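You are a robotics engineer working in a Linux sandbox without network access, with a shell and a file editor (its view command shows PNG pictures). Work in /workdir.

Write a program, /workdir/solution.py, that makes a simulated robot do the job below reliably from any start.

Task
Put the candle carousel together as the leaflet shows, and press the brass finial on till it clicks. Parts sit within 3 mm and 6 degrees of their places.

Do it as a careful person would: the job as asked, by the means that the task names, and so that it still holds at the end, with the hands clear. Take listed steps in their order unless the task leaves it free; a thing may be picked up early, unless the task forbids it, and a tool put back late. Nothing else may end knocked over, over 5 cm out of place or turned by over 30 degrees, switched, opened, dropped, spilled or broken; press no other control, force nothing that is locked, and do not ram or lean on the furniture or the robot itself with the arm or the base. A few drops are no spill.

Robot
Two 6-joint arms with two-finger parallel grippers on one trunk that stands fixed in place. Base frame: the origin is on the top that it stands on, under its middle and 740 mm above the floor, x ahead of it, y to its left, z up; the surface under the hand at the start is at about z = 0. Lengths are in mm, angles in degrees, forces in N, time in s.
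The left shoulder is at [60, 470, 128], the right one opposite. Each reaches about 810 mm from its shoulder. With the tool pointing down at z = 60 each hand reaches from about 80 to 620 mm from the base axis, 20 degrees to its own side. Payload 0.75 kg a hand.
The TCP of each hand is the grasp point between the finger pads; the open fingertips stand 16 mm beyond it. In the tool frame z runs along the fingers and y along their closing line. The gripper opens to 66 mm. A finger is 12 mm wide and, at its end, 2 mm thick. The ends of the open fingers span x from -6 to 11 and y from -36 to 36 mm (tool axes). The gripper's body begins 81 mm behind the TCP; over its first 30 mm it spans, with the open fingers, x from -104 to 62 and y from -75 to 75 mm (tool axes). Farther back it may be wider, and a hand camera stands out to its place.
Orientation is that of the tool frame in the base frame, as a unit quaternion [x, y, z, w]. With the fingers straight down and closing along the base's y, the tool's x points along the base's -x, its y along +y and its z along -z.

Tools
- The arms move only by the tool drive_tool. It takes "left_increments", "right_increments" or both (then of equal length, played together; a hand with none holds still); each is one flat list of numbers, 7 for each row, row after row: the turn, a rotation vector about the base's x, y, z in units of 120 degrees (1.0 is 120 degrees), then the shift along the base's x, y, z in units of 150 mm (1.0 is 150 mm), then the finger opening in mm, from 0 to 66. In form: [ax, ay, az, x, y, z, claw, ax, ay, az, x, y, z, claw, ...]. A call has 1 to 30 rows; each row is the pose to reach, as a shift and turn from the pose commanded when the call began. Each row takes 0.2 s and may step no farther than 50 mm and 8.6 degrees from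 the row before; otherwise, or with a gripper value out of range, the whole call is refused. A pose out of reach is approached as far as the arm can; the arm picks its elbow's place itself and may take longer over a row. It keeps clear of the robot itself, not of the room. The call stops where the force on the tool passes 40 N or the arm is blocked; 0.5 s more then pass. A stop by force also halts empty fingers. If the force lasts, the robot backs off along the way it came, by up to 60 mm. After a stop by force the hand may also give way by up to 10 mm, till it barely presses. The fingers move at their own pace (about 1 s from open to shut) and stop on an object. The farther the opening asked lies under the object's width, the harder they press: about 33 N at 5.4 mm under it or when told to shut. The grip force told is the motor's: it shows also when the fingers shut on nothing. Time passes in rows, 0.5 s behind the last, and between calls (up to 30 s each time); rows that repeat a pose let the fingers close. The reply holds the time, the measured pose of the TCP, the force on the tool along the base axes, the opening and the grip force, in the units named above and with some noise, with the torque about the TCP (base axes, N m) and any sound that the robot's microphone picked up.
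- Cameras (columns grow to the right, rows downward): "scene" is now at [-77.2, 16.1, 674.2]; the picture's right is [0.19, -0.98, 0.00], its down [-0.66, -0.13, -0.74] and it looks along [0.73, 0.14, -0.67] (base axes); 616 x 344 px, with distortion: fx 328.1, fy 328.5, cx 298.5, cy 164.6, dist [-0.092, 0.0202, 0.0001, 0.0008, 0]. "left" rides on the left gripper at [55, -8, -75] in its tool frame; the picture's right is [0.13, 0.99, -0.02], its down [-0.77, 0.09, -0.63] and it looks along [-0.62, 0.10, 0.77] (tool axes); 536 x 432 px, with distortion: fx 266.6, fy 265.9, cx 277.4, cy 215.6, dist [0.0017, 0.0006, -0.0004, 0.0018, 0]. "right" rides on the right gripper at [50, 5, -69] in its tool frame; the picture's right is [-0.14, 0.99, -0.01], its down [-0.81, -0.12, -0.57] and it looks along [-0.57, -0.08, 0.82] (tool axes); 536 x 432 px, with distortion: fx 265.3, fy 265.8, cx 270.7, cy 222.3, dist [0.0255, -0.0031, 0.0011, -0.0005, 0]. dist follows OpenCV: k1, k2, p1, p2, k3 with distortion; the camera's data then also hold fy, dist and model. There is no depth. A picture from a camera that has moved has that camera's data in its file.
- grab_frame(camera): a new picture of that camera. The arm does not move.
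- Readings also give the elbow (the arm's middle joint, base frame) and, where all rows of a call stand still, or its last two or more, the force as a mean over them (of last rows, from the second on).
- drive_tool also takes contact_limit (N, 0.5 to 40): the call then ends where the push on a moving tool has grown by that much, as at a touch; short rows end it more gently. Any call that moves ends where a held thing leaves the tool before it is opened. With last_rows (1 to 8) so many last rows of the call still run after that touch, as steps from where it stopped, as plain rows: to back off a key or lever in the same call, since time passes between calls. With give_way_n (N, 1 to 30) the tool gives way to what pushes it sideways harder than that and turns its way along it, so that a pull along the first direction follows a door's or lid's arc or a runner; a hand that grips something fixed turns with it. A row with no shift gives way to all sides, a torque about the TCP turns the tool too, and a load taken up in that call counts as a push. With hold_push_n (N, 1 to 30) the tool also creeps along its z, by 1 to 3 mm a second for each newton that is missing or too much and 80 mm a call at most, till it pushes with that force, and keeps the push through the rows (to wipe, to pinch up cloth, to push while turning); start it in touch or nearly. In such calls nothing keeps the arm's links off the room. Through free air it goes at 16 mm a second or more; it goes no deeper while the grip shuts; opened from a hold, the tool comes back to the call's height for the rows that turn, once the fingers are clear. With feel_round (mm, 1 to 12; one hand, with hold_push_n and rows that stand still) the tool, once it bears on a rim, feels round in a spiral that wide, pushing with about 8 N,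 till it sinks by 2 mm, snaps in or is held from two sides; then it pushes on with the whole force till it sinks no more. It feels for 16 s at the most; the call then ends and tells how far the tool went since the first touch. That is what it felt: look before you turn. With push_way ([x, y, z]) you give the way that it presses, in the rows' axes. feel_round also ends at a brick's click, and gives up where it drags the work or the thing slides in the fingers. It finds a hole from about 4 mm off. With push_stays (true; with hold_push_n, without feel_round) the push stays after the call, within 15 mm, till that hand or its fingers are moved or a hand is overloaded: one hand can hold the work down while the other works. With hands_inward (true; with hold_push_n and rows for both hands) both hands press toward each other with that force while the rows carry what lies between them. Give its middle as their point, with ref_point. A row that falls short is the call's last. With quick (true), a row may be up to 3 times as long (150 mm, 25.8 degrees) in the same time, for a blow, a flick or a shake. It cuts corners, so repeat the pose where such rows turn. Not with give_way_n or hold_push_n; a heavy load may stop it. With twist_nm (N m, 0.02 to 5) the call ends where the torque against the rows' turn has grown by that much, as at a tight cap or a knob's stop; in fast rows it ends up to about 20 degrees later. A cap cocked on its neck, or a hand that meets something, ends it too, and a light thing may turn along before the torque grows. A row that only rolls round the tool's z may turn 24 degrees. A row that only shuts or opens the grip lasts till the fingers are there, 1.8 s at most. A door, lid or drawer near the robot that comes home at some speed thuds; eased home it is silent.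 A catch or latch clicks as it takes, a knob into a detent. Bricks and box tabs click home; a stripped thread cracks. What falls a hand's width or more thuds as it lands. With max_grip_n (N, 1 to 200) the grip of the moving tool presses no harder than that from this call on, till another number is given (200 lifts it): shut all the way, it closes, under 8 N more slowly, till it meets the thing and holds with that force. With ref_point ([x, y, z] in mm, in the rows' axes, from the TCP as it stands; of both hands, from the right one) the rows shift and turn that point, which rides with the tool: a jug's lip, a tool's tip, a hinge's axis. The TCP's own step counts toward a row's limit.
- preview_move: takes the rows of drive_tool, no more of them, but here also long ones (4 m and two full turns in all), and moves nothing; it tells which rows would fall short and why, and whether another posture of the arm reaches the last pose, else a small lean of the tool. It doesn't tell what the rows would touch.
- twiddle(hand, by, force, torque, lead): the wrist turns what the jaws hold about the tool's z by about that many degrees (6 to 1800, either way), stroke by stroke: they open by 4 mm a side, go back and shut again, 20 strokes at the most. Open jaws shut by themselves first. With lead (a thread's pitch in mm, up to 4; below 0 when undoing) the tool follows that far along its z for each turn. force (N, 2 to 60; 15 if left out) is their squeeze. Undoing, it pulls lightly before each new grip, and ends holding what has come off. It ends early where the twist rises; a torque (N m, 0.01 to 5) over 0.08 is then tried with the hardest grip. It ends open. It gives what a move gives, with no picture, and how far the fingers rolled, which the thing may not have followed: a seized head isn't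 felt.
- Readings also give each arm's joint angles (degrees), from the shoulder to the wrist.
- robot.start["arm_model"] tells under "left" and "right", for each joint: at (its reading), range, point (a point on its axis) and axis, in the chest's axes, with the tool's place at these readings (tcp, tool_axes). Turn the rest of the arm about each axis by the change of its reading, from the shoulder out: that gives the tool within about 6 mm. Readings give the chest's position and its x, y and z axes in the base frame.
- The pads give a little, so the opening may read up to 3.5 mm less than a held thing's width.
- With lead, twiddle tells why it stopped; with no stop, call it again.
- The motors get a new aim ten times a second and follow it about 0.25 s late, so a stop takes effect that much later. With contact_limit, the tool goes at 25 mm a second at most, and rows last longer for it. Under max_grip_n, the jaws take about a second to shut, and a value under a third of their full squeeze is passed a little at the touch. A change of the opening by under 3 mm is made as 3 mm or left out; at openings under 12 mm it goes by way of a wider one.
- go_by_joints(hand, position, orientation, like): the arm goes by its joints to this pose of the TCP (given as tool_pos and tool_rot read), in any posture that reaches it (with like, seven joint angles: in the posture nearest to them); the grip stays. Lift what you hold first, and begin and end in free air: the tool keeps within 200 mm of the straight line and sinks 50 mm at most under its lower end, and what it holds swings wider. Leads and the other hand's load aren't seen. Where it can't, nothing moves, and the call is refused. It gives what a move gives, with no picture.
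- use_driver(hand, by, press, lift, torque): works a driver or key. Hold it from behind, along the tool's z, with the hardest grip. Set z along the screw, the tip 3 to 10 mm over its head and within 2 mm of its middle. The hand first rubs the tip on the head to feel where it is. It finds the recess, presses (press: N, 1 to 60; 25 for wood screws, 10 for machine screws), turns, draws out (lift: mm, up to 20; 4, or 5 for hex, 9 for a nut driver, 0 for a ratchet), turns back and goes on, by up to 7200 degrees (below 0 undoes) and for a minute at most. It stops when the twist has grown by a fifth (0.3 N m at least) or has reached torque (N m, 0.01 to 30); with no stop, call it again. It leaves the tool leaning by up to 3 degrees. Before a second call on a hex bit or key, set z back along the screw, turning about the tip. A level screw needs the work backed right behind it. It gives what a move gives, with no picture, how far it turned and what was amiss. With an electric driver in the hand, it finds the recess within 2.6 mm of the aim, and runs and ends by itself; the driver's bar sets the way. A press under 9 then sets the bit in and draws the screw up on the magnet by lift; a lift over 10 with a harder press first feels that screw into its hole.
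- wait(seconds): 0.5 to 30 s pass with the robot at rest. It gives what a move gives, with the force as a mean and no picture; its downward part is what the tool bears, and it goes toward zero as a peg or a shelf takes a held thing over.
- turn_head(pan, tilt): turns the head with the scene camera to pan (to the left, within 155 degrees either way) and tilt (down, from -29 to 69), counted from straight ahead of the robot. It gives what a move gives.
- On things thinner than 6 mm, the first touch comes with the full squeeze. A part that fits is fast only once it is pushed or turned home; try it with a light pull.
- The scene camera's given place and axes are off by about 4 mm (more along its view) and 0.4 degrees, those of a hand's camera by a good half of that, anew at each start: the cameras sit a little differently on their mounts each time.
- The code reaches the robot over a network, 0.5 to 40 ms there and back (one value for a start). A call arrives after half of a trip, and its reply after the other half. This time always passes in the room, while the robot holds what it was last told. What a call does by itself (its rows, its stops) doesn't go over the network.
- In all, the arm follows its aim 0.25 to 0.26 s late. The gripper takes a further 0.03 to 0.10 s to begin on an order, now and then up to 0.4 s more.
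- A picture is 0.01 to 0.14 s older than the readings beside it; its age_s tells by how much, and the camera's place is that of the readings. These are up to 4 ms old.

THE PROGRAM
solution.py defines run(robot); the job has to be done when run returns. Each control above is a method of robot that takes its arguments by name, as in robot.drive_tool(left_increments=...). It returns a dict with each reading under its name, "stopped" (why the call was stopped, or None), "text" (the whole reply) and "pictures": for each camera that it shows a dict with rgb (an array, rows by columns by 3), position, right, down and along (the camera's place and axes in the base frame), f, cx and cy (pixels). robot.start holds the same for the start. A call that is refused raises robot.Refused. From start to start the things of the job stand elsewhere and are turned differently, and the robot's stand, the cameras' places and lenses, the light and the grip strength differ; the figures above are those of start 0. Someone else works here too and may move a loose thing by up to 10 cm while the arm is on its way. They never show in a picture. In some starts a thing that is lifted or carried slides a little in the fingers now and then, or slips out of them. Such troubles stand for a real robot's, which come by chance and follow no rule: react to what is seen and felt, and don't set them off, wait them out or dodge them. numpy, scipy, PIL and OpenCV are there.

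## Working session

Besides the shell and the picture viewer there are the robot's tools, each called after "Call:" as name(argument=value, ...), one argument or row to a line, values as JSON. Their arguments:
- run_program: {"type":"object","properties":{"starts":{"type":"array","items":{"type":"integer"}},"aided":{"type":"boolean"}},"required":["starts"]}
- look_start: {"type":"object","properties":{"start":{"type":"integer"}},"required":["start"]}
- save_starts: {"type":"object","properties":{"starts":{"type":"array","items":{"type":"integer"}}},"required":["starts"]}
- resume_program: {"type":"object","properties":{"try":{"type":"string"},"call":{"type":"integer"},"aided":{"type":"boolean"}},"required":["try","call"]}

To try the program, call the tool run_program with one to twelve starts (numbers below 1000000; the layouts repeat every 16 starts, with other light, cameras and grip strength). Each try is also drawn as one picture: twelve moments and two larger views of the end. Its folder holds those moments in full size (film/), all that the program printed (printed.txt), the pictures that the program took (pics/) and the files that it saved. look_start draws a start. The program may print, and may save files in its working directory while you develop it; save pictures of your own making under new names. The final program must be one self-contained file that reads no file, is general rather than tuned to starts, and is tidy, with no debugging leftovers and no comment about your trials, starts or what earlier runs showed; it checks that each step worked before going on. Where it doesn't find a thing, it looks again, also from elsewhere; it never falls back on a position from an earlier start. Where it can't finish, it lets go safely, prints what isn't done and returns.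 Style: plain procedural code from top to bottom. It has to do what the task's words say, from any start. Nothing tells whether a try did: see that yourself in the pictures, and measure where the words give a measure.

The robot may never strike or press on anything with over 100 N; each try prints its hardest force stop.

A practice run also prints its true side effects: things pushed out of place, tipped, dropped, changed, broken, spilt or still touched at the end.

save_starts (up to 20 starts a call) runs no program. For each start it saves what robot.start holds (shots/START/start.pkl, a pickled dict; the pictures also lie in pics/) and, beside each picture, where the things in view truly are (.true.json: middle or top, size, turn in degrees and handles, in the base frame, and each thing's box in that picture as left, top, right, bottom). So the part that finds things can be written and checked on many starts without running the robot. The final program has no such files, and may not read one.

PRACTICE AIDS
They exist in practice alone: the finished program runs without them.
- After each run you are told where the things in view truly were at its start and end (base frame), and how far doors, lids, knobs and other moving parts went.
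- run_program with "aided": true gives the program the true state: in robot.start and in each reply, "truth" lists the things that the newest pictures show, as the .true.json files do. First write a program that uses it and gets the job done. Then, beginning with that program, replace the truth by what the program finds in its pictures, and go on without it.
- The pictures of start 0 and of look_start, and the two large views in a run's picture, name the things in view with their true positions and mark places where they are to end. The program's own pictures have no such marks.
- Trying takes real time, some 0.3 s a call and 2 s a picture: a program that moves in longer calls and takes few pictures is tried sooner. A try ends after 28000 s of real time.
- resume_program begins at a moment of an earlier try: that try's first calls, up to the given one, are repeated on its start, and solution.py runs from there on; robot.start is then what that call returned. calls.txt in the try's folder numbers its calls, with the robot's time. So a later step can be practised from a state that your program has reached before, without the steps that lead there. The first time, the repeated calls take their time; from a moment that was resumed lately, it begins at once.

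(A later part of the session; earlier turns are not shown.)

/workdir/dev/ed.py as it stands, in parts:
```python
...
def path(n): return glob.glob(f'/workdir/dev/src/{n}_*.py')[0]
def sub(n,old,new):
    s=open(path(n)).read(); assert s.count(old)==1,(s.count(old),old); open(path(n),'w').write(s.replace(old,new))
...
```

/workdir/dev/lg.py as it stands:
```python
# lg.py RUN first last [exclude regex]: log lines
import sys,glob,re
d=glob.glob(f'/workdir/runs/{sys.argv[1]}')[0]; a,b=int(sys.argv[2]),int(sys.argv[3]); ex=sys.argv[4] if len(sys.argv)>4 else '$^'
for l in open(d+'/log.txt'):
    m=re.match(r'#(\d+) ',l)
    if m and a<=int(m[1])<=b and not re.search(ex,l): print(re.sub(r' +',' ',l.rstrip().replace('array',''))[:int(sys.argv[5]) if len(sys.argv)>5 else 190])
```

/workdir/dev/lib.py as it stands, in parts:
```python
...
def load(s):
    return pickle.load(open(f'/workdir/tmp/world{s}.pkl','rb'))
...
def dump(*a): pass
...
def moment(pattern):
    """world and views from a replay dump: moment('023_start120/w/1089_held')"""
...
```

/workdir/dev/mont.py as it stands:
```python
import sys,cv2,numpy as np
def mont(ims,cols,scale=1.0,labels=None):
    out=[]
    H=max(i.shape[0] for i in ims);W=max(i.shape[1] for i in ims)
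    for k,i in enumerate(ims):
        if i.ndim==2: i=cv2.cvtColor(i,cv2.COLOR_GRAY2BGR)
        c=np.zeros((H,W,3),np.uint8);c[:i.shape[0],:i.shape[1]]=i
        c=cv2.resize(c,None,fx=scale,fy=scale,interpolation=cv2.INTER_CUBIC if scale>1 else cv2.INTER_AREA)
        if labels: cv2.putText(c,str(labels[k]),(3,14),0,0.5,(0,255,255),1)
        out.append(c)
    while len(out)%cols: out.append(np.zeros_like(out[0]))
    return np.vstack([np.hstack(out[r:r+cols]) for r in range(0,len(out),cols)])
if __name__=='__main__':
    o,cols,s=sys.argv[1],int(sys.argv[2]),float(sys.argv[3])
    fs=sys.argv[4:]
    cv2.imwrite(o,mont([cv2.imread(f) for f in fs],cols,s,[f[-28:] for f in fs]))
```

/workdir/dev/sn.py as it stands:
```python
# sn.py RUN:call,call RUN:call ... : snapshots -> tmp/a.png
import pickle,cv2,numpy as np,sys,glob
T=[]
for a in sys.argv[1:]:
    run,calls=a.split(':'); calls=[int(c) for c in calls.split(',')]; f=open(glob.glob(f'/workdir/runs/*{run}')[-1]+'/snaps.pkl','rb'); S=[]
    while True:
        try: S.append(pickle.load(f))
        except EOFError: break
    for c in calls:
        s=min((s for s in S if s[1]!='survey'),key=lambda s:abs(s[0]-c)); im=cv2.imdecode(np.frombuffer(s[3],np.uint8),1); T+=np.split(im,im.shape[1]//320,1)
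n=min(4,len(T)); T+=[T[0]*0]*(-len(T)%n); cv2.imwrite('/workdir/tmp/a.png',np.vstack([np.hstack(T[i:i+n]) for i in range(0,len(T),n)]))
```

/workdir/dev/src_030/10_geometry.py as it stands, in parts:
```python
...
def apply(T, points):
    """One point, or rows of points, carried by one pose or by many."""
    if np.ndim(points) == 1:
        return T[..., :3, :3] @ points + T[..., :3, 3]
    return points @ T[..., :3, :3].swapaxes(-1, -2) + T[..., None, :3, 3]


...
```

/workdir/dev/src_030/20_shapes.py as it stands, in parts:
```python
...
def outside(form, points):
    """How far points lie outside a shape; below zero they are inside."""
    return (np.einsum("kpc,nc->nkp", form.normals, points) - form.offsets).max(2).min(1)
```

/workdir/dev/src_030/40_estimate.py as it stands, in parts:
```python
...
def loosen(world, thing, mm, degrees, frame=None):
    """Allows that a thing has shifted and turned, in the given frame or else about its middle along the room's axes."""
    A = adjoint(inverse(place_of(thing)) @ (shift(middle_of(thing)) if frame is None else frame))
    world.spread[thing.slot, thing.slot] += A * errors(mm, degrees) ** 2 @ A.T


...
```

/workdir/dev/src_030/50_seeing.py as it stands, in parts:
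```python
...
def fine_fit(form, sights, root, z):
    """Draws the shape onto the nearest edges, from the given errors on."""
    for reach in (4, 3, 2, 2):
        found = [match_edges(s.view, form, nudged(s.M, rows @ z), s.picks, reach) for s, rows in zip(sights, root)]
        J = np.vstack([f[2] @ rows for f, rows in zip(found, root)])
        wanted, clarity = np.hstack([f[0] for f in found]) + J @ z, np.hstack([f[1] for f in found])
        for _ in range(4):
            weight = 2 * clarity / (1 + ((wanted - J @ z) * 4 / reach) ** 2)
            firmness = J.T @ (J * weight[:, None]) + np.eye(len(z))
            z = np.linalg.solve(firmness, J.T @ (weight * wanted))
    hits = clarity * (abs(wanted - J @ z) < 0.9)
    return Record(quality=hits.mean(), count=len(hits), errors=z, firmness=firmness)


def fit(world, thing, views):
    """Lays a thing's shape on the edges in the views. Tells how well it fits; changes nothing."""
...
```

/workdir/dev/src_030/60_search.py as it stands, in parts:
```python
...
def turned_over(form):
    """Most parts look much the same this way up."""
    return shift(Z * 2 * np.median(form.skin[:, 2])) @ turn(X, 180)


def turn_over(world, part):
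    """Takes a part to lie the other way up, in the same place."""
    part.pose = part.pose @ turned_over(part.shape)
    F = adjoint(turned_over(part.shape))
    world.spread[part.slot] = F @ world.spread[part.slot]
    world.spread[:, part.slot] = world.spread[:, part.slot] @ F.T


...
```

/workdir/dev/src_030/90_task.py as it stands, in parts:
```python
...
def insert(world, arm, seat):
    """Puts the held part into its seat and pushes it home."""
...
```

```bash
cd /workdir && cat dev/lib.py | cut -c1-260; cat dev/replay.py | cut -c1-260; ls -d runs/*/w 2>/dev/null; df -h /workdir | tail -1
```

```text
# dev: load the program's sources + helpers
import sys,glob,pickle,json,time,os,copy
os.environ.setdefault('OMP_NUM_THREADS','1'); os.environ.setdefault('OPENBLAS_NUM_THREADS','1')
sys.path.insert(0,'/workdir/dev')
for f in sorted(glob.glob('/workdir/dev/src/*.py')): exec(compile(open(f).read(),f,'exec'))
from mont import mont
np.set_printoptions(precision=2,suppress=True,linewidth=170); cv2.setNumThreads(1)
SC=np.array([0.9702, 1.0955, 1.0056, 1.0739, 1.0433, 1.0585, 1.0462, 1.0195, 0.9737, 1.0246, 0.9927, 1.0282, 1.0179, 0.9927, 1.023, 0.9702])*.9535
def survey_log(s): return pickle.load(open(glob.glob(f'/workdir/runs/00[78]_start{s}/log.pkl')[0],'rb'))
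TN={'carousel base':'base','spindle turntable':'spindle','toadstool':'toadstool','little fir tree':'tree','turned pillar':'pillar','little candle':'candle','top cross':'cross','vane hub':'hub','carousel vane':'vane'}
def truth(s):
    out=[]
    for f in glob.glob(f'/workdir/shots/{s}/pics/*.true.json')+glob.glob(f'/workdir/shots/{s+16}/pics/*.true.json'):
        for t in json.load(open(f))['things']:
            t['name']=TN.get(t['name'],t['name'])
            if not any(o['name']==t['name'] and norm(np.array(o['centre'])-t['centre'])<3 for o in out): out.append(t)
    return out
def draw(world,view,things=None,k=1.0,crop=None,size=300,dots=True):
    im=np.ascontiguousarray(view.picture['rgb'][...,::-1]); H,W=im.shape[:2]; mid=np.array([W/2,H/2]); out=(int(W*k),int(H*k))
    if crop is not None:
        Q=apply(inverse(place_of(view)),np.array(crop[0],float)); mid=project(view,Q); k=size/(2*crop[1]*view.picture['f']/max(Q[2],30)); out=(size,size)
    if view.arm is not None: k=-k
    A=np.array([[k,0,out[0]/2-k*mid[0]],[0,k,out[1]/2-k*mid[1]]]); im=cv2.warpAffine(im,A,out,flags=cv2.INTER_CUBIC)
    im=np.clip(im*(235/max(np.percentile(im,99),60)),0,255).astype(np.uint8)
    for t in (things or [b for b in world.bodies if b.known]) if dots else ():
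        uv=project(view,apply(inverse(place_of(view))@place_of(t),t.shape.point[showing(world,view,t)]))
        for p in uv: cv2.circle(im,tuple(((A@np.r_[p,1])*16).round().astype(int).tolist()),10,(255,0,0) if t.name[-4:] in('tray','flet') else (0,255,0),-1,cv2.LINE_AA,4)
    return im
def out(ims,cols,name='a',**kw): cv2.imwrite(f'/workdir/tmp/{name}.png',mont(ims,cols,**kw))
NOTES=[]
def note(*a): NOTES.append(a)
def fmt(a): return ' '.join(f'{x:.2f}' if isinstance(x,(float,np.floating)) else str(x) for x in a)
COL={GREEN:(60,160,60),ORANGE:(0,140,255),RED:(50,50,200),WALNUT:(50,60,90),WHITE:(235,235,235),BRASS:(30,170,200),WOOD:(120,170,210),GREY:(128,128,128)}
def load(s):
    return pickle.load(open(f'/workdir/tmp/world{s}.pkl','rb'))
def ortho(w,az=0,el=90,mid=(480,0,0),k=.6,size=(700,330),bulk=None,only=None):
    im=np.full((size[1],size[0],3),(200,170,150),np.uint8); R=(turn(Z,az)@turn(Y,el))[:3,:3]  # x=view dir
    P=[];C=[];Rr=[]
    for b in w.bodies:
        if b.known and (only is None or b.name in only):
            p=apply(place_of(b),b.shape.skin); c=np.array([COL[i] for i in b.shape.paint])*(0.75 if 'tray' in b.name else 1)*(0.8+0.2*np.sin(p[:,2:]/6)); P.append(p);C.append(c);Rr.append(np.full(len(p),6 if b.name=='leaflet' else 2.4 if 'tray' in b.name else 
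    if bulk is not None: P.append(bulk[:,:3]);C.append(np.full((len(bulk),3),60)+np.random.default_rng(0).integers(0,50,(len(bulk),1)));Rr.append(bulk[:,3])
    P=(np.vstack(P)-mid)@R;C=np.vstack(C);Rr=np.hstack(Rr)
    for i in np.argsort(-P[:,0]): cv2.circle(im,(int((size[0]/2-k*P[i,1])*16),int((size[1]/2-k*P[i,2])*16)),int(Rr[i]*k*16),C[i].tolist(),-1,cv2.LINE_AA,4)
    return im
def fresh(s):
    """planner test world from the old search results"""
    o=load(s); st=o.robot.start; w=new_world(Record(wait=lambda **k:st,grab_frame=lambda camera:st),0); w.robot=None; correct(w,np.r_[o.size-1,np.zeros(6*SLOTS)]); w.table.pose=o.table.pose; w.table_edges=o.table_edges
    for b,c in zip(*(sorted(x.bodies,key=lambda b:b.name) for x in (w,o))):
        b.pose,b.known=c.pose,c.known
        if b.name=='vane' and b.pose[2,2]<0: b.pose=b.pose@shift(Z*5.7)@turn(X,180)@shift(-Z*5.7)
    if s in(2,12): w.bodies[1].pose=w.bodies[1].pose@shift(X*65*w.size)
    for b in w.parts:
        if b.name in('pillar','candle') and b.pose[2,2]<.9: b.known=False
    for b in w.parts:
        if not b.known:
            b.pose=inverse(w.table.pose)@seat_pose(free_seats(w,b.name,RACKS)[0]) if b.name in RACKS else shift([560,520,9])@turn(Z,170)@turn(Y,87); b.known=True
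    for a in w.arms: a.reading=np.array([0,-35,128,0,72,0.]); a.pose=frames(a,posture(a))[-1]
    return w
def undump(pattern):
    w,views=pickle.load(open(sorted(glob.glob(f'/workdir/runs/{pattern}*.pkl'))[0],'rb'))
    for v in w.views: v.colours={}; developed(v)
    return w,views
def snapshot(*a): pass
def dump(*a): pass
_SH={}
def moment(pattern):
    """world and views from a replay dump: moment('023_start120/w/1089_held')"""
    f=pattern if pattern.startswith('/') else sorted(glob.glob(f'/workdir/runs/{pattern}*.pkl'))[0]
    w,views=pickle.load(open(f,'rb'))
    if not _SH: _SH.update({k:make() for k,make in SHAPES.items()})
    for k,s in w.shapes.items():
        vars(s).update(vars(_SH[k]))
        if k not in FIXED_SIZE:
            for field in ("point","offsets","centres","radii","corners","skin","middle","radius"): setattr(s,field,getattr(s,field)*w.size)
    for v in w.views+[a.lens for a in w.arms]: v.picture['rgb']=cv2.imread(v.picture['file'])[...,::-1].copy()
    for v in views: v.colours={}; developed(v)
    return w,views
# replay.py RUN [last call]: re-runs the run's own solution.py on its recorded replies; dumps world at fetch/deliver/lead/snapshots into RUN/w/
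import os; os.environ['OMP_NUM_THREADS']=os.environ['OPENBLAS_NUM_THREADS']='1'
import sys,pickle,glob,cv2,numpy as np,types
cv2.setNumThreads(1)
d=glob.glob(f'/workdir/runs/{sys.argv[1]}')[0]; last=int(sys.argv[2]) if len(sys.argv)>2 else 99999
f=open(d+'/replies.pkl','rb'); R=[]
while True:
    try: R.append(pickle.load(f))
    except EOFError: break
os.makedirs(d+'/w',exist_ok=True); os.chdir(d+'/w')
class Refused(Exception): pass
n=0; off=0
P=sorted((p for p in glob.glob(d+'/pics/*.png') if '/000_' not in p),key=lambda p:int(p.split('/')[-1].split('_')[0]))
def call(name):
    def c(**kw):
        global n,off
        if n>=min(last,len(R)): print('done',n); sys.exit()
        nm,k,r=R[n]; n+=1
        if nm!=name: print('DIVERGED',n,nm,name); sys.exit()
        for key in k:
            if not isinstance(k[key],str) and (np.shape(k[key])!=np.shape(kw.get(key)) or not np.allclose(k[key],kw[key],atol=.02)):
                off+=1
                if off<4: print('differs',n,key)
        if isinstance(r,str): raise Refused(r)
        if name=='grab_frame':
            cam=kw['camera']; p=P.pop(0); assert cam in p.split('/')[-1]; r['pictures'][cam].update(rgb=cv2.imread(p)[...,::-1].copy(),file=p)
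        return r
    return c
robot=types.SimpleNamespace(start={},Refused=Refused,**{k:call(k) for k in('drive_tool','go_by_joints','grab_frame','wait','turn_head')})
g={'__name__':'sol'}; exec(compile(open(d+'/solution.py').read(),'sol','exec'),g)
def dump(world,tag,views=(),part=None):
    r,world.robot=world.robot,None; rep,world.reply=world.reply,None
    keep=[(v.light,v.grain,v.colours,v.picture) for v in world.views]; sh={k:dict(vars(s)) for k,s in world.shapes.items()}; lens=[a.lens.picture for a in world.arms]
    slim=lambda p:{k:x for k,x in p.items() if k!='rgb'}
    for v in world.views: v.light=v.grain=v.colours=None; v.picture=slim(v.picture)
    for a in world.arms: a.lens.picture=slim(a.lens.picture)
    for s in world.shapes.values(): vars(s).clear()
    world.subject=part
    pickle.dump((world,list(views)),open(f'{n:04d}_{tag}_{part.name if part else ""}.pkl','wb')); world.robot,world.reply=r,rep
    for v,k in zip(world.views,keep): v.light,v.grain,v.colours,v.picture=k
    for a,p in zip(world.arms,lens): a.lens.picture=p
    for k,s in world.shapes.items(): vars(s).update(sh[k])
g['snapshot']=dump; g['dump']=lambda w,tag,views=():dump(w,tag+'0',views)
cp=g['checkpoint']; g['checkpoint']=lambda w:(cp(w),dump(w,'step'))
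g['run'](robot); print('finished',n,'differences',off)
runs/023_start120/w
runs/023_start121/w
runs/023_start122/w
runs/023_start123/w
runs/023_start124/w
runs/023_start125/w
runs/023_start126/w
runs/025_start137/w
/dev/vda        252G   32G   50G  40% /
```

```bash
cd /workdir && (nohup python3 dev/replay.py 030_start160 1280 > tmp/rp160.txt 2>&1 &) ; (nohup python3 dev/replay.py 030_start172 1240 > tmp/rp172.txt 2>&1 &) ; python3 dev/lg.py 030_start172 1096 1200 'spin |track tree|track toad|track spindle|track base|swing|tray|still|settle|track candle|track hub' 170 | head -90; python3 dev/sn.py 030_start172:1100,1108,1118,1135,1143,1149,1164,1167,1170,1180,1187,1201
```

```text
#1096 glide right [-14. -21. 50.] err [-0.23 0.58 0.75] F [0.9, 1.0, -3.2]
#1096 === step 48 t 1528.50 real 2595 cpu 429 size 96.99 seated 18 unknown []
#1096 PICK vane left [480. 154. 5.] 2.97 [-37. 27. 94. -5. 41. -18.] tilt 68.89 [15.88 -1.07 6.97] 37.06 8.49 32.00
#1101 twin vane -0.13
#1101 track vane True 0.77 166 [-0.68 1.3 -1.67 -0.26 0.12 0.41]
#1102 glide left [ 14. -14. -61.] err [ 0.42 -0.58 -0.09] F [-3.7, 2.9, 0.8]
#1103 twin vane -0.15
#1103 track vane True 0.80 158 [-0.04 -1.53 0.61 -0.31 -0.23 0.04]
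#1104 glide left [ 1. -1. -5.] err [-0.78 0.6 -0.43] F [-1.5, 1.7, 2.4]
#1105 line_up 1 [ 0.09 -0.74 0.21]
#1106 gap 10.50 11.06
#1107 glide left [ 0. 0. 22.] err [-0.2 0.51 -0.05] F [0.0, -0.6, -5.0]
#1108 glide left [-23. 18. 30.] err [0.61 0.99 0.4 ] F [5.4, -3.4, -2.0]
#1108 === step 49 t 1549.20 real 2617 cpu 433 size 96.99 seated 18 unknown []
#1109 twin vane 0.06
#1109 track vane True 0.75 101 [-0.74 -0.56 0.19 -1.83 0.04 0.22]
#1109 PLACE vane table [510. 476. 69.] 35.03 [-24. 27. 132. -67. -75. 56.] 19.95 32.00
#1114 glide left [ -6. 8. -26.] err [ 0.16 -0.44 0.72] F [0.5, -0.7, 1.6]
#1115 glide left [ 5. -8. -7.] err [-0.23 1.85 2.65] F [-3.4, 2.7, 5.2]
#1117 text ['heard: thud']
#1117 glide left [-25. -21. 36.] err [0.18 1.25 0.22] F [4.5, -0.9, -3.4]
#1118 twin vane -0.01
#1118 track vane False 0.09 102 [ 0. -0. 0. -0. 0. 0.]
#1118 TROUBLE the vane is not where it was put
#1118 === step 50 t 1569.80 real 2642 cpu 436 size 96.99 seated 18 unknown ['vane']
#1132 track vane True 0.67 275 [ 0.27 0.16 0.54 0.33 -0.44 0.2 ]
#1132 track vane True 0.72 338 [ 0.02 0.1 0.58 0.35 -0.77 -0.02]
#1132 track vane True 0.71 374 [ 0.39 -0.04 0.55 0.5 -0.52 -0.41]
#1132 track vane True 0.72 245 [ 0.08 -0.03 0.47 1.11 -0.39 -0.29]
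#1132 track vane True 0.72 242 [ 0.31 -0.11 0.44 0.83 -0.19 -0.28]
#1132 find vane [488. 489. 3.] 0.94 0.74 342 1.01
#1132 PICK vane left [535. 496. -5.] 9.44 [ 1. 27. 94. 5. 58. -8.] tilt 10.06 [25.86 -1.06 10.36] 37.06 7.11 32.00
#1135 twin vane -0.05
#1135 track vane True 0.85 135 [-0.23 -2.12 3.14 -0.18 0.33 0.71]
#1136 glide left [ -0. 0. -31.] err [ 0.95 -0.06 1.74] F [-0.2, -0.1, 3.1]
#1137 twin vane -0.00
#1137 track vane True 0.79 136 [-0.1 0.19 0.49 0.09 0.02 -0.1 ]
#1138 glide left [-1. -0. -8.] err [-0.68 -0.05 -2.04] F [-3.2, 0.0, 1.7]
#1138 line_up 0 [0.73 0.06 1.02]
#1139 gap 10.50 11.06
#1140 glide left [ 0. 0. 22.] err [ 0.54 0.65 -0.04] F [0.9, 0.3, -4.0]
#1141 glide left [ 0. -0. 21.] err [0.83 1.11 0.86] F [0.2, -0.4, -4.1]
#1141 === step 51 t 1610.70 real 2688 cpu 449 size 96.99 seated 18 unknown []
#1142 twin vane -0.01
#1142 track vane True 0.61 113 [ 0.01 0.05 -0.08 0.26 -0.15 -0.02]
#1142 PLACE vane table [395. 539. 13.] 4.36 [ 17. 31. 92. -11. 86. -134.] 18.69 32.00
#1145 glide left [ 4. 4. -23.] err [ 0.31 -0.16 -0.38] F [-5.2, -2.0, 2.5]
#1146 glide left [ -4. -3. -10.] err [-0.49 0.59 -0.22] F [1.8, 1.5, 3.9]
#1148 glide left [20. 15. 42.] err [-0.62 0.44 -1.17] F [-6.0, -3.2, -0.1]
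#1149 twin vane 0.05
#1149 track vane False 0.49 137 [0. 0. 0. 0. 0. 0.]
#1149 TROUBLE the vane is not where it was put
#1149 === step 52 t 1624.20 real 2704 cpu 453 size 96.99 seated 18 unknown ['vane']
#1161 track vane True 0.70 239 [-0.07 0.54 0.3 0.54 -0.17 1.24]
#1161 track vane True 0.73 206 [-0.16 0.07 0.2 0.56 0.05 0.02]
#1161 track vane True 0.67 330 [ 0.01 -0.05 0.39 0.21 -0.44 -0.32]
#1161 track vane True 0.74 158 [ 0.03 -0.04 0.36 0.43 -0.33 0.09]
#1161 track vane True 0.70 198 [ 0.34 -0.03 0.41 1.09 -0.64 0.04]
#1161 find vane [436. 514. 13.] -1.00 0.67 310 0.91
#1161 PICK vane left [389. 535. 9.] 7.62 [ 12. 10. 122. -1. 48. -145.] tilt 167.96 [6.6 0.62 3.39] 37.06 9.75 32.00
#1164 twin vane 0.10
#1164 track vane True 0.76 117 [ 0.58 -1.04 -2.34 -5.47 1.02 1.24]
#1164 === step 53 t 1654.00 real 2738 cpu 465 size 96.99 seated 18 unknown []
#1164 PICK vane left [388. 531. -4.] 10.43 [ 10. 11. 121. 0. 47. 38.] tilt 18.41 [10.49 -0.82 8.91] 29.06 7.62 32.00
#1167 twin vane 0.05
#1167 track vane True 0.69 235 [ 0.21 0.83 -1.27 2.24 1.06 0.7 ]
#1167 === step 54 t 1659.80 real 2744 cpu 467 size 96.99 seated 18 unknown []
#1167 PICK vane left [390. 534. 8.] 11.10 [ 12. 9. 124. -7. 41. 41.] tilt 163.11 [17.05 0.76 3.52] 29.06 7.64 32.00
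#1168 glide left [ 0. 0. 14.] err [0.75 0.7 0.14] F [1.5, -0.1, -4.3]
#1171 twin vane -0.02
#1171 track vane True 0.69 228 [ 0.53 0.52 0.17 -0.05 0.22 -0.37]
#1172 glide left [ -1. -1. -49.] err [ 0.25 -0.25 0.55] F [0.8, 1.8, 2.6]
#1173 twin vane -0.01
#1173 track vane True 0.70 246 [-0.59 -0.32 -0.5 0.45 -0.36 0.16]
#1174 glide left [-1. 1. -7.] err [ 0.08 -0. 1.05] F [-0.3, -0.1, 3.1]
#1175 line_up 1 [ 0.52 -0.11 0.06]
#1176 gap 10.50 11.06
#1177 glide left [ 0. 0. 22.] err [-0.14 1.25 1.43] F [-0.6, 0.1, -5.1]
#1178 glide left [ 0. 0. 14.] err [0.55 0.53 0.2 ] F [0.6, 0.6, -3.6]
#1178 === step 55 t 1674.30 real 2756 cpu 468 size 96.99 seated 18 unknown []
#1179 twin vane -0.08
#1179 track vane True 0.74 153 [-0.02 0. -0.05 0. 0.05 -0.06]
#1179 PLACE vane table [319. 358. 74.] 100.68 [ 23. 15. 153. -81. 78. -59.] 23.40 32.00
#1183 glide left [ 4. -11. -37.] err [3.37 0.74 3.33] F [-1.6, -0.1, 14.9]
#1184 glide left [-3. 10. 2.] err [2.76 1.28 1.1 ] F [0.2, 0.1, -5.7]
#1186 glide left [-30. 90. 24.] err [3.39 2.76 1.34] F [8.7, 0.7, -5.4]
#1187 twin vane 0.00
#1187 track vane False 0.09 155 [0. 0. 0. 0. 0. 0.]
#1187 TROUBLE the vane is not where it was put
#1187 === step 56 t 1689.20 real 2773 cpu 470 size 96.99 seated 18 unknown ['vane']
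```

View /workdir/tmp/a.png

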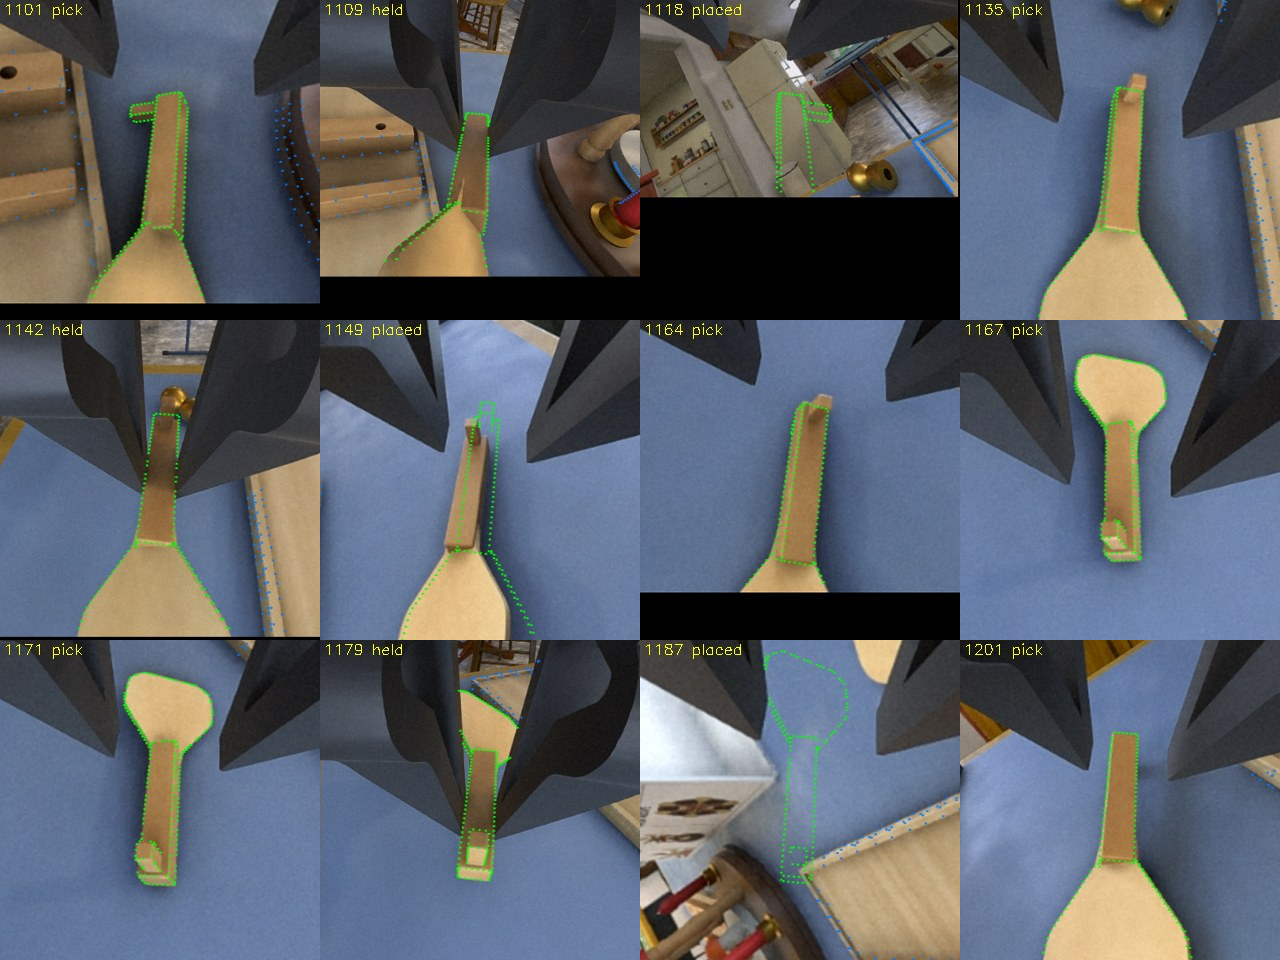

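```bash
cd /workdir && cat dev/ed.py && sed -n 1,84p dev/src/40_estimate.py && sed -n 120,200p dev/src/40_estimate.py && grep -n -A6 "def candle_shape\|^RESTS" dev/src/25_parts.py && grep -n -A6 "def outside" dev/src/*.py
```

```text
# tiny editing helpers: sub(file, old, new) ; fn(file, name, newtext) replaces a top-level function
import glob,re
def path(n): return glob.glob(f'/workdir/dev/src/{n}_*.py')[0]
def sub(n,old,new):
    s=open(path(n)).read(); assert s.count(old)==1,(s.count(old),old); open(path(n),'w').write(s.replace(old,new))
def fn(n,name,new):
    s=open(path(n)).read(); m=re.search(rf'^def {name}\(.*?(?=^\S|\Z)',s,re.S|re.M); assert m,name
    open(path(n),'w').write(s[:m.start()]+(new.strip('\n')+'\n\n\n' if new else '')+s[m.end():])
# ---------------------------------------------------------------- where everything is
# One Kalman filter holds the kit's size and six errors for each thing: the parts, the table, the arms' joints,
# the cameras and the places from which the last pictures were taken. A thing's pose is given in its parent's frame.

SLOTS, KEPT_VIEWS = 52, 16
HEAD = np.array([-77.0, 0, 674])


def new_thing(world, name, parent=None, pose=np.eye(4), mm=0.0, degrees=0.0):
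    first = 1 + 6 * len(world.things)
    thing = Record(name=name, slot=slice(first, first + 6), shape=world.shapes.get(name), known=False,
                   seat=None, setbacks=0, misses=0, haunts=[])
    world.things.append(thing)
    put(world, thing, parent, pose, mm, degrees)
    return thing


def errors(mm, degrees):
    return np.r_[np.ones(3) * mm, np.ones(3) * degrees * DEG]


def put(world, thing, parent, pose, mm=0.0, degrees=0.0):
    """Forgets what was known of a thing's pose and starts anew."""
    thing.parent, thing.pose = parent, pose
    world.spread[thing.slot] = world.spread[:, thing.slot] = 0
    world.spread[thing.slot, thing.slot] = np.diag(errors(mm, degrees) ** 2)


def place_of(thing):
    return thing.pose if thing.parent is None else place_of(thing.parent) @ thing.pose


def middle_of(thing):
    return apply(place_of(thing), thing.shape.middle)


def posture(arm):
    return arm.reading + arm.offsets


def leverage(world, thing):
    """How each error in the filter moves a thing in the room."""
    J = np.zeros((6, len(world.spread)))
    while thing is not None:
        if thing.name in SHOULDERS:
            J[:, thing.slot] = levers(thing, posture(thing), 0 * Z)
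        else:
            J[:, thing.slot] = adjoint(place_of(thing))
        thing = thing.parent
    return J


def attach(world, thing, parent):
    """Lets a thing ride with another parent from where it is."""
    T = place_of(thing)
    F = adjoint(inverse(T)) @ (leverage(world, thing) - leverage(world, parent))
    world.spread[thing.slot] = F @ world.spread
    world.spread[:, thing.slot] = world.spread @ F.T
    thing.parent, thing.pose = parent, T if parent is None else inverse(place_of(parent)) @ T


def loosen(world, thing, mm, degrees, frame=None):
    """Allows that a thing has shifted and turned, in the given frame or else about its middle along the room's axes."""
    A = adjoint(inverse(place_of(thing)) @ (shift(middle_of(thing)) if frame is None else frame))
    world.spread[thing.slot, thing.slot] += A * errors(mm, degrees) ** 2 @ A.T


def correct(world, change):
    """Takes the estimated errors out of the size and the poses."""
    world.size *= 1 + change[0]
    for name, form in world.shapes.items():
        if name not in FIXED_SIZE:
            for field in ("point", "offsets", "centres", "radii", "corners", "skin", "middle", "radius"):
                setattr(form, field, getattr(form, field) * (1 + change[0]))
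    for thing, step in zip(world.things, twist(change[1:].reshape(-1, 6))):
        if thing.name in SHOULDERS:
            thing.offsets = thing.offsets + change[thing.slot] / DEG
            thing.pose = frames(thing, posture(thing))[-1]
        else:
            thing.pose = thing.pose @ step


def tool_reading(reply, name):
    return twist([*reply[name + "_tool_pos"], *Rotation.from_quat(reply[name + "_tool_rot"]).as_rotvec()])
        arm = new_thing(world, name, foot, mm=np.array([0.8, 0.35, 0.35]) * DEG, degrees=2.3)
        arm.signs, arm.reading, arm.offsets, arm.load = np.array(signs), np.zeros(6), np.zeros(6), None
        arm.lags, arm.claw = np.zeros((2, 6)), 66.0
        arm.hand = new_thing(world, "hand", arm)
        arm.lens = Record(picture=robot.grab_frame(camera=name)["pictures"][name])
        mount = inverse(tool_reading(reply, name)) @ camera_reading(arm.lens.picture)
        arm.camera = new_thing(world, "camera", arm.hand, mount, 2.5, 0.3)
        arm.fingers = new_thing(world, "fingers", arm.hand)
        world.arms.append(arm)
    world.parts = [new_thing(world, name, world.table) for name, count in STEPS for _ in range(count)]
    world.bodies = [new_thing(world, name, world.table) for name in FURNITURE] + world.parts
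    take_readings(world, reply)
    for arm in world.arms:
        arm.aim = arm.reading
    return world


def forget(world, body):
    """Marks a thing as lost; its last known place is kept as a hint for the search."""
    body.haunts.append(middle_of(body) * [1, 1, 0])
    attach(world, body, world.table)
    body.known, body.seat = False, None


def named(world, name):
    return [body for body in world.bodies if body.name == name]


def fitted(world, *names):
    """The parts of these names, or of any, that are in their places."""
    return [part for part in world.parts if part.seat and (part.name in names or not names)]


def loose(world, name):
    return [part for part in named(world, name) if part.known and not part.seat and part.parent.name != "hand"]


def seat_pose(seat):
    return place_of(seat.carrier) @ seat.pose


def seats(world, name, table):
    """The places for a kind of part, from HOMES or RACKS, at the kit's size."""
    if name not in table:
        return []
    carrier, poses, depth = table[name]
    return [Record(carrier=body, pose=shift(pose[:3, 3] * (world.size - 1)) @ pose, depth=depth * world.size)
            for body in named(world, carrier) if body.known for pose in poses]


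33:def candle_shape():
34-    return shape(lathe([(6, 0), (7.05, 1.2), (7.05, 63.1), (3.1, 70.5)], RED))
35-
36-
37-def cross_shape():
38-    end = [(75.7, -11), (79, -7.7), (79, 7.7), (75.7, 11)]
39-    return shape(*(prism(end + [(-x, -y) for x, y in end], 0, 7.7, RED, turn(Z, a)) for a in (0, 90)),
--
107:RESTS = {name: turn(Y, tilts) for name, tilts in (
108-    ("spindle", (0, 107)), ("toadstool", (81, 0, 152)), ("tree", (100, 0)), ("pillar", (90, 0)), ("candle", (90, 0)),
109-    ("hub", (0, 90)), ("finial", (87, 0)), *((name, (0,)) for name in ("cross", *FURNITURE)))}
110:RESTS["vane"] = turn(Y, (10, 0, -15, 0, 0, -6)) @ turn(X, (-29, 0, -20, 165, 134, -72))
111-
112-# Where each part belongs: what carries it, its poses there, and how far it slides in.
113-CUPS = spokes(4) * 86.1 + Z * 26.2
114-FIGURE_HOLES = ("spindle", shift([(30.5, 0, 2.2), (-30.5, 0, 2.2)]), 9.4)
115-HOMES = {"spindle": ("base", shift([Z * 26.2]), 17.9), "toadstool": FIGURE_HOLES, "tree": FIGURE_HOLES,
116-         "pillar": ("base", shift(spokes(4, 0.5) * 66.55 + Z * 12), 12),
dev/src/20_shapes.py:118:def outside(form, points):
dev/src/20_shapes.py-119-    """How far points lie outside a shape; below zero they are inside."""
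dev/src/20_shapes.py-120-    return (np.einsum("kpc,nc->nkp", form.normals, points) - form.offsets).max(2).min(1)
dev/src/20_shapes.py-121-
dev/src/20_shapes.py-122-
```

```bash
cd /workdir && python3 - <<'E'
import sys; sys.path.insert(0,'dev')
from ed import *
sub(50,"    return Record(quality=hits.mean(), count=len(hits), errors=z, firmness=firmness)","    return Record(quality=hits.mean(), count=len(hits), errors=z, firmness=firmness, hits=hits,\n                  points=np.vstack([form.point[sight.picks] for sight in sights]))")
E
cat > tmp/t30.py <<'E'
import sys; sys.path.insert(0,'/workdir/dev')
from lib import *
rows=[]
for run in sys.argv[2:]:
  for f in sorted(glob.glob(f'/workdir/runs/{run}/w/*_{sys.argv[1]}.pkl')):
    tag=f.split('/')[-1].split('_')
    if tag[1] not in('pick','held','work'): continue
    w,views=moment(f); p=w.subject; res=[]
    if tag[1]=='pick': loosen(w,p,2,3)
    else: loosen(w,p,1,2)
    for k in range(2):
        m=fit(w,p,views); tell=outside(p.shape,apply(turned_over(p.shape),m.points))>1.5 if m.count else []
        res.append((int(np.sum(tell)),float(m.hits[tell].sum()) if m.count else 0,m.quality)); turn_over(w,p)
    rows.append((run,int(tag[0]),tag[1],res))
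pickle.dump(rows,open(f'/workdir/tmp/t30_{sys.argv[1]}_{sys.argv[2]}.pkl','wb'))
for r in rows: print(r[0][-3:],r[1],r[2][0],' '.join(f'{h:.0f}/{n}' for n,h,q in r[3]),end=' | ')
E
sleep 420; cat tmp/rp160.txt tmp/rp172.txt; ls runs/030_start160/w | tail -5; python3 tmp/t30.py vane 023_start120 023_start121
```

```text
Looking again, as the vane is not where it was put.
Looking again, as the vane is not where it was put.
Looking again, as the vane is not where it was put.
done 1240
1150_work_vane.pkl
1153_work_vane.pkl
log.txt
motion.pkl
replies.pkl
120 725 p 0/0 1/24 | 120 727 p 0/0 2/23 | 120 734 h 0/0 1/20 | 120 740 w 0/0 1/20 | 120 744 w 10/22 1/30 | 120 756 w 11/23 7/35 | 120 774 w 3/9 3/48 | 120 777 w 1/3 7/47 | 120 780 w 0/0 8/50 | 120 804 p 0/0 1/21 | 120 806 p 0/0 1/21 | 120 814 h 0/0 1/23 | 120 824 w 18/23 6/46 | 120 828 w 14/22 12/47 | 120 847 w 11/23 6/47 | 120 858 w 1/3 6/48 | 120 861 w 2/3 7/48 | 120 864 w 0/0 7/47 | 120 888 p 0/0 0/24 | 120 890 p 0/0 0/23 | 120 901 h 0/0 0/20 | 120 909 w 14/23 2/43 | 120 913 w 9/21 6/46 | 120 930 w 4/8 4/46 | 120 933 w 0/0 6/47 | 120 936 w 0/0 8/47 | 120 958 p 0/0 2/24 | 120 960 p 0/0 5/21 | 120 965 h 0/0 3/20 | 120 972 w 7/10 3/42 | 120 976 w 13/19 3/20 | 120 979 w 3/9 3/31 | 120 982 w 0/0 1/44 | 120 985 w 0/0 7/44 | 120 988 w 0/0 9/44 | 120 1010 p 0/0 1/22 | 120 1012 p 0/0 1/19 | 120 1018 h 0/0 2/20 | 120 1025 w 13/23 3/48 | 120 1029 w 8/13 3/40 | 120 1037 w 3/4 7/40 | 120 1040 w 0/0 3/39 | 120 1079 p 2/10 13/24 | 120 1081 p 3/22 21/30 | 120 1089 h 0/15 18/24 | 120 1099 p 0/15 13/30 | 120 1101 p 1/22 11/29 | 120 1120 h 0/15 16/24 | 120 1129 p 0/13 15/30 | 120 1131 p 0/16 18/30 | 120 1135 p 1/13 14/30 | 120 1137 p 1/14 14/21 | 120 1142 h 0/15 19/24 | 120 1151 p 1/13 17/30 | 120 1153 p 1/13 12/21 | 120 1159 h 1/15 18/24 |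 120 1168 p 0/0 12/27 | 120 1170 p 0/14 16/30 | 120 1177 h 0/11 18/24 | 120 1186 p 0/0 9/20 | 120 1188 p 0/0 24/28 | 120 1193 h 0/0 14/19 | 120 1202 w 1/21 29/41 | 120 1206 w 0/21 28/47 | 120 1224 w 1/4 25/48 | 120 1227 w 0/0 29/47 | 120 1308 p 0/9 16/24 | 120 1310 p 0/11 24/30 | 120 1318 h 0/0 5/20 | 120 1340 p 3/3 12/15 | 120 1342 p 0/0 10/23 | 120 1348 h 0/0 9/13 | 120 1360 p 0/0 13/23 | 120 1362 p 0/0 13/20 | 120 1367 h 0/0 10/19 | 120 1375 w 2/21 27/46 | 120 1379 w 1/15 24/43 | 120 1383 w 0/0 27/44 | 120 1386 w 0/0 25/44 | 120 1408 p 18/23 1/22 | 120 1410 p 21/24 0/23 | 120 1415 h 19/24 5/24 | 120 1429 p 0/0 0/21 | 120 1431 p 0/0 0/23 | 120 1435 h 0/0 0/22 | 120 1445 w 11/21 3/44 | 120 1449 w 8/10 4/22 | 120 1458 w 0/0 1/33 | 120 1461 w 0/0 3/46 | 
```

```bash
cd /workdir && sed -i 's/^for r in rows: print.*/for r in rows: print(r[0][-3:]+":" if r is rows[0] or r[0]!=rows[rows.index(r)-1][0] else "",f"{r[1]}{r[2][0]}",round((r[3][0][1]-.3*r[3][0][0])-(r[3][1][1]-.3*r[3][1][0])),end=",")/' tmp/t30.py && (python3 tmp/t30.py vane 030_start160 030_start172 023_start122 023_start123 > tmp/o1.txt & python3 tmp/t30.py candle 030_start160 030_start172 023_start122 > tmp/o2.txt; wait); cat tmp/o1.txt; echo; echo; cat tmp/o2.txt; python3 - <<'E'
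import pickle
for r in pickle.load(open('/workdir/tmp/t30_candle_030_start160.pkl','rb'))[:24]: print(r[2][0],' '.join(f'{h:.0f}/{n}' for n,h,q in r[3]),'%.2f'%(r[3][0][2]-r[3][1][2]),end=' | ')
E
```

```text
160: 806p 18, 808p 12, 814h 0, 839p 7, 841p 7, 847h 3, 853w 16, 857w 14, 864w 11, 867w 2, 887p 5, 889p 6, 895h 2, 900w 21, 904w 16, 921w 13, 924w 8, 946p 7, 948p 4, 954h 4, 960w 9, 964w 15, 978w 12, 981w 12, 1005p 6, 1007p 7, 1012h 6, 1019w 20, 1023w 20, 1040w 13, 1043w 11, 1066p 7, 1068p 7, 1073h 2, 1080w 19, 1084w 10, 1088w 6, 1091w 4, 1113p -7, 1115p -5, 1121h -3, 1129w -14, 1133w -10, 1150w -9, 1153w -12,172: 774p 5, 776p 4, 781h 3, 787w 20, 791w 17, 808w 12, 811w 4, 833p 4, 835p 4, 843h 5, 851w 20, 855w 16, 859w 9, 862w 9, 885p 4, 887p 3, 893h 3, 899w 19, 903w 19, 917w 14, 920w 8, 942p 4, 944p 6, 951h 6, 957w 7, 961w 10, 967w 6, 970w 6, 992p 16, 994p 14, 999h 12, 1012p 5, 1014p 6, 1029h 5, 1039w 11, 1043w 15, 1063w 11, 1073w 13, 1076w 10, 1101p 18, 1103p 17, 1109h 0, 1135p -10, 1137p -14, 1142h -4, 1164p -11, 1167p 10, 1171p 7, 1173p 15, 1179h 13, 1201p 7, 1203p 6, 1208h 5, 1215w 21, 1219w 10, 1225w 6, 1228w 9,122: 805p 17, 807p 7, 812h -3, 851p 6, 853p 4, 858h 0, 864w 10, 868w 17, 885w 12, 888w 5, 911p 6, 913p 5, 921h 4, 930w 21, 934w 12, 951w 11, 954w 13, 977p 6, 979p 3, 984h 2, 992w 21, 996w 14, 1000w 10, 1003w 11, 1027p 6, 1029p 2, 1034h 0, 1042w 5, 1046w 17, 1064w 13, 1067w 8, 1090p 4, 1092p 6, 1097h 9, 1107p 4, 1109p 6, 1116h 5, 1126w 16, 1130w 16, 1142w 15, 1146w 9, 1149w 8, 1175p 12, 1177p 15, 1182h 3, 1194w 4, 1198w 13, 1203w 10, 1206w 9,123: 735p 5, 737p 6, 742h 5, 749w 18, 753w 15, 761w 13, 764w 5, 788p 6, 790p 6, 796h 4, 801w 19, 805w 14, 825w 13, 834w 9, 837w 9, 860p 6, 862p 3, 867h 3, 872w 4, 876w 16, 885w 11, 888w 8, 910p 4, 912p 5, 917h 3, 924w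 14, 928w 10, 936w 10, 939w 4, 962p 6, 964p 6, 969h 6, 979w 23, 983w 10, 996w 6, 999w 9, 1020p -2, 1022p -6, 1030h -4, 1064p 21, 1066p 22, 1075h 8, 1090p 6, 1092p 7, 1096h 7, 1104w 15, 1108w 11, 1119w 9, 1122w 4, 1125w 10,

160: 416p 7, 418p 9, 423h 10, 430w 10, 434w 10, 444w 8, 447w 9, 450w 9, 453w 10, 462p 6, 464p 8, 470h 13, 478w 16, 482w 10, 503w 11, 509w 10, 512w 8, 515w 8, 518w 8, 521w 8, 550p 5, 552p 5, 559h 8, 567w 13, 571w 9, 588w 15, 591w 11, 632p 7, 634p 7, 640h 8, 647w 11, 651w 12, 664w 6, 667w 7,172: 401p 3, 403p 8, 408h 8, 415w 7, 419w 7, 426w 6, 429w 5, 432w 5, 441p 5, 443p 7, 448h 0, 455w 9, 459w 10, 470w 7, 473w 8, 476w 8, 507p 5, 509p 8, 514h 8, 522w 9, 526w 7, 545w 7, 548w 7, 551w 7, 554w 7, 608p 4, 610p 10, 616h 10, 624w 7, 628w 6, 646w 7, 649w 7, 652w 9, 655w 8,122: 367p 2, 369p 3, 375h 3, 382w 3, 386w 7, 397w 5, 400w 5, 403w 4, 406w 4, 415p 4, 417p 7, 423h 8, 431w 10, 435w 7, 455w 12, 459w 8, 462w 7, 465w 9, 468w 8, 477p 3, 479p 7, 484h 3, 491w 7, 495w 5, 514w 5, 517w 5, 520w 5, 532p 4, 534p 6, 539h 9, 544w 10, 548w 9, 567w 8, 570w 4, 602p 3, 604p 5, 610h 7, 618w 7, 632h 10, 639w 10, 643w 10, 655w 10, 658w 6,p 11/16 0/0 0.04 | p 16/22 0/0 0.00 | h 18/23 3/6 0.15 | w 17/25 3/11 0.14 | w 20/33 1/2 0.04 | w 17/33 0/0 0.03 | w 19/32 0/0 0.09 | w 19/33 0/0 0.08 | w 19/32 0/0 0.09 | p 10/15 0/0 0.05 | p 14/19 0/0 0.08 | h 16/20 0/11 0.24 | w 20/27 1/17 0.19 | w 18/30 0/3 0.06 | w 19/29 0/3 0.10 | w 19/31 0/0 0.07 | w 17/31 0/0 0.03 | w 17/31 0/0 0.03 | w 17/31 0/0 0.07 | w 17/30 0/0 0.06 | p 10/16 0/0 0.04 | p 11/22 0/0 0.04 | h 14/22 1/7 0.11 | w 20/33 1/14 0.15 | 
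```

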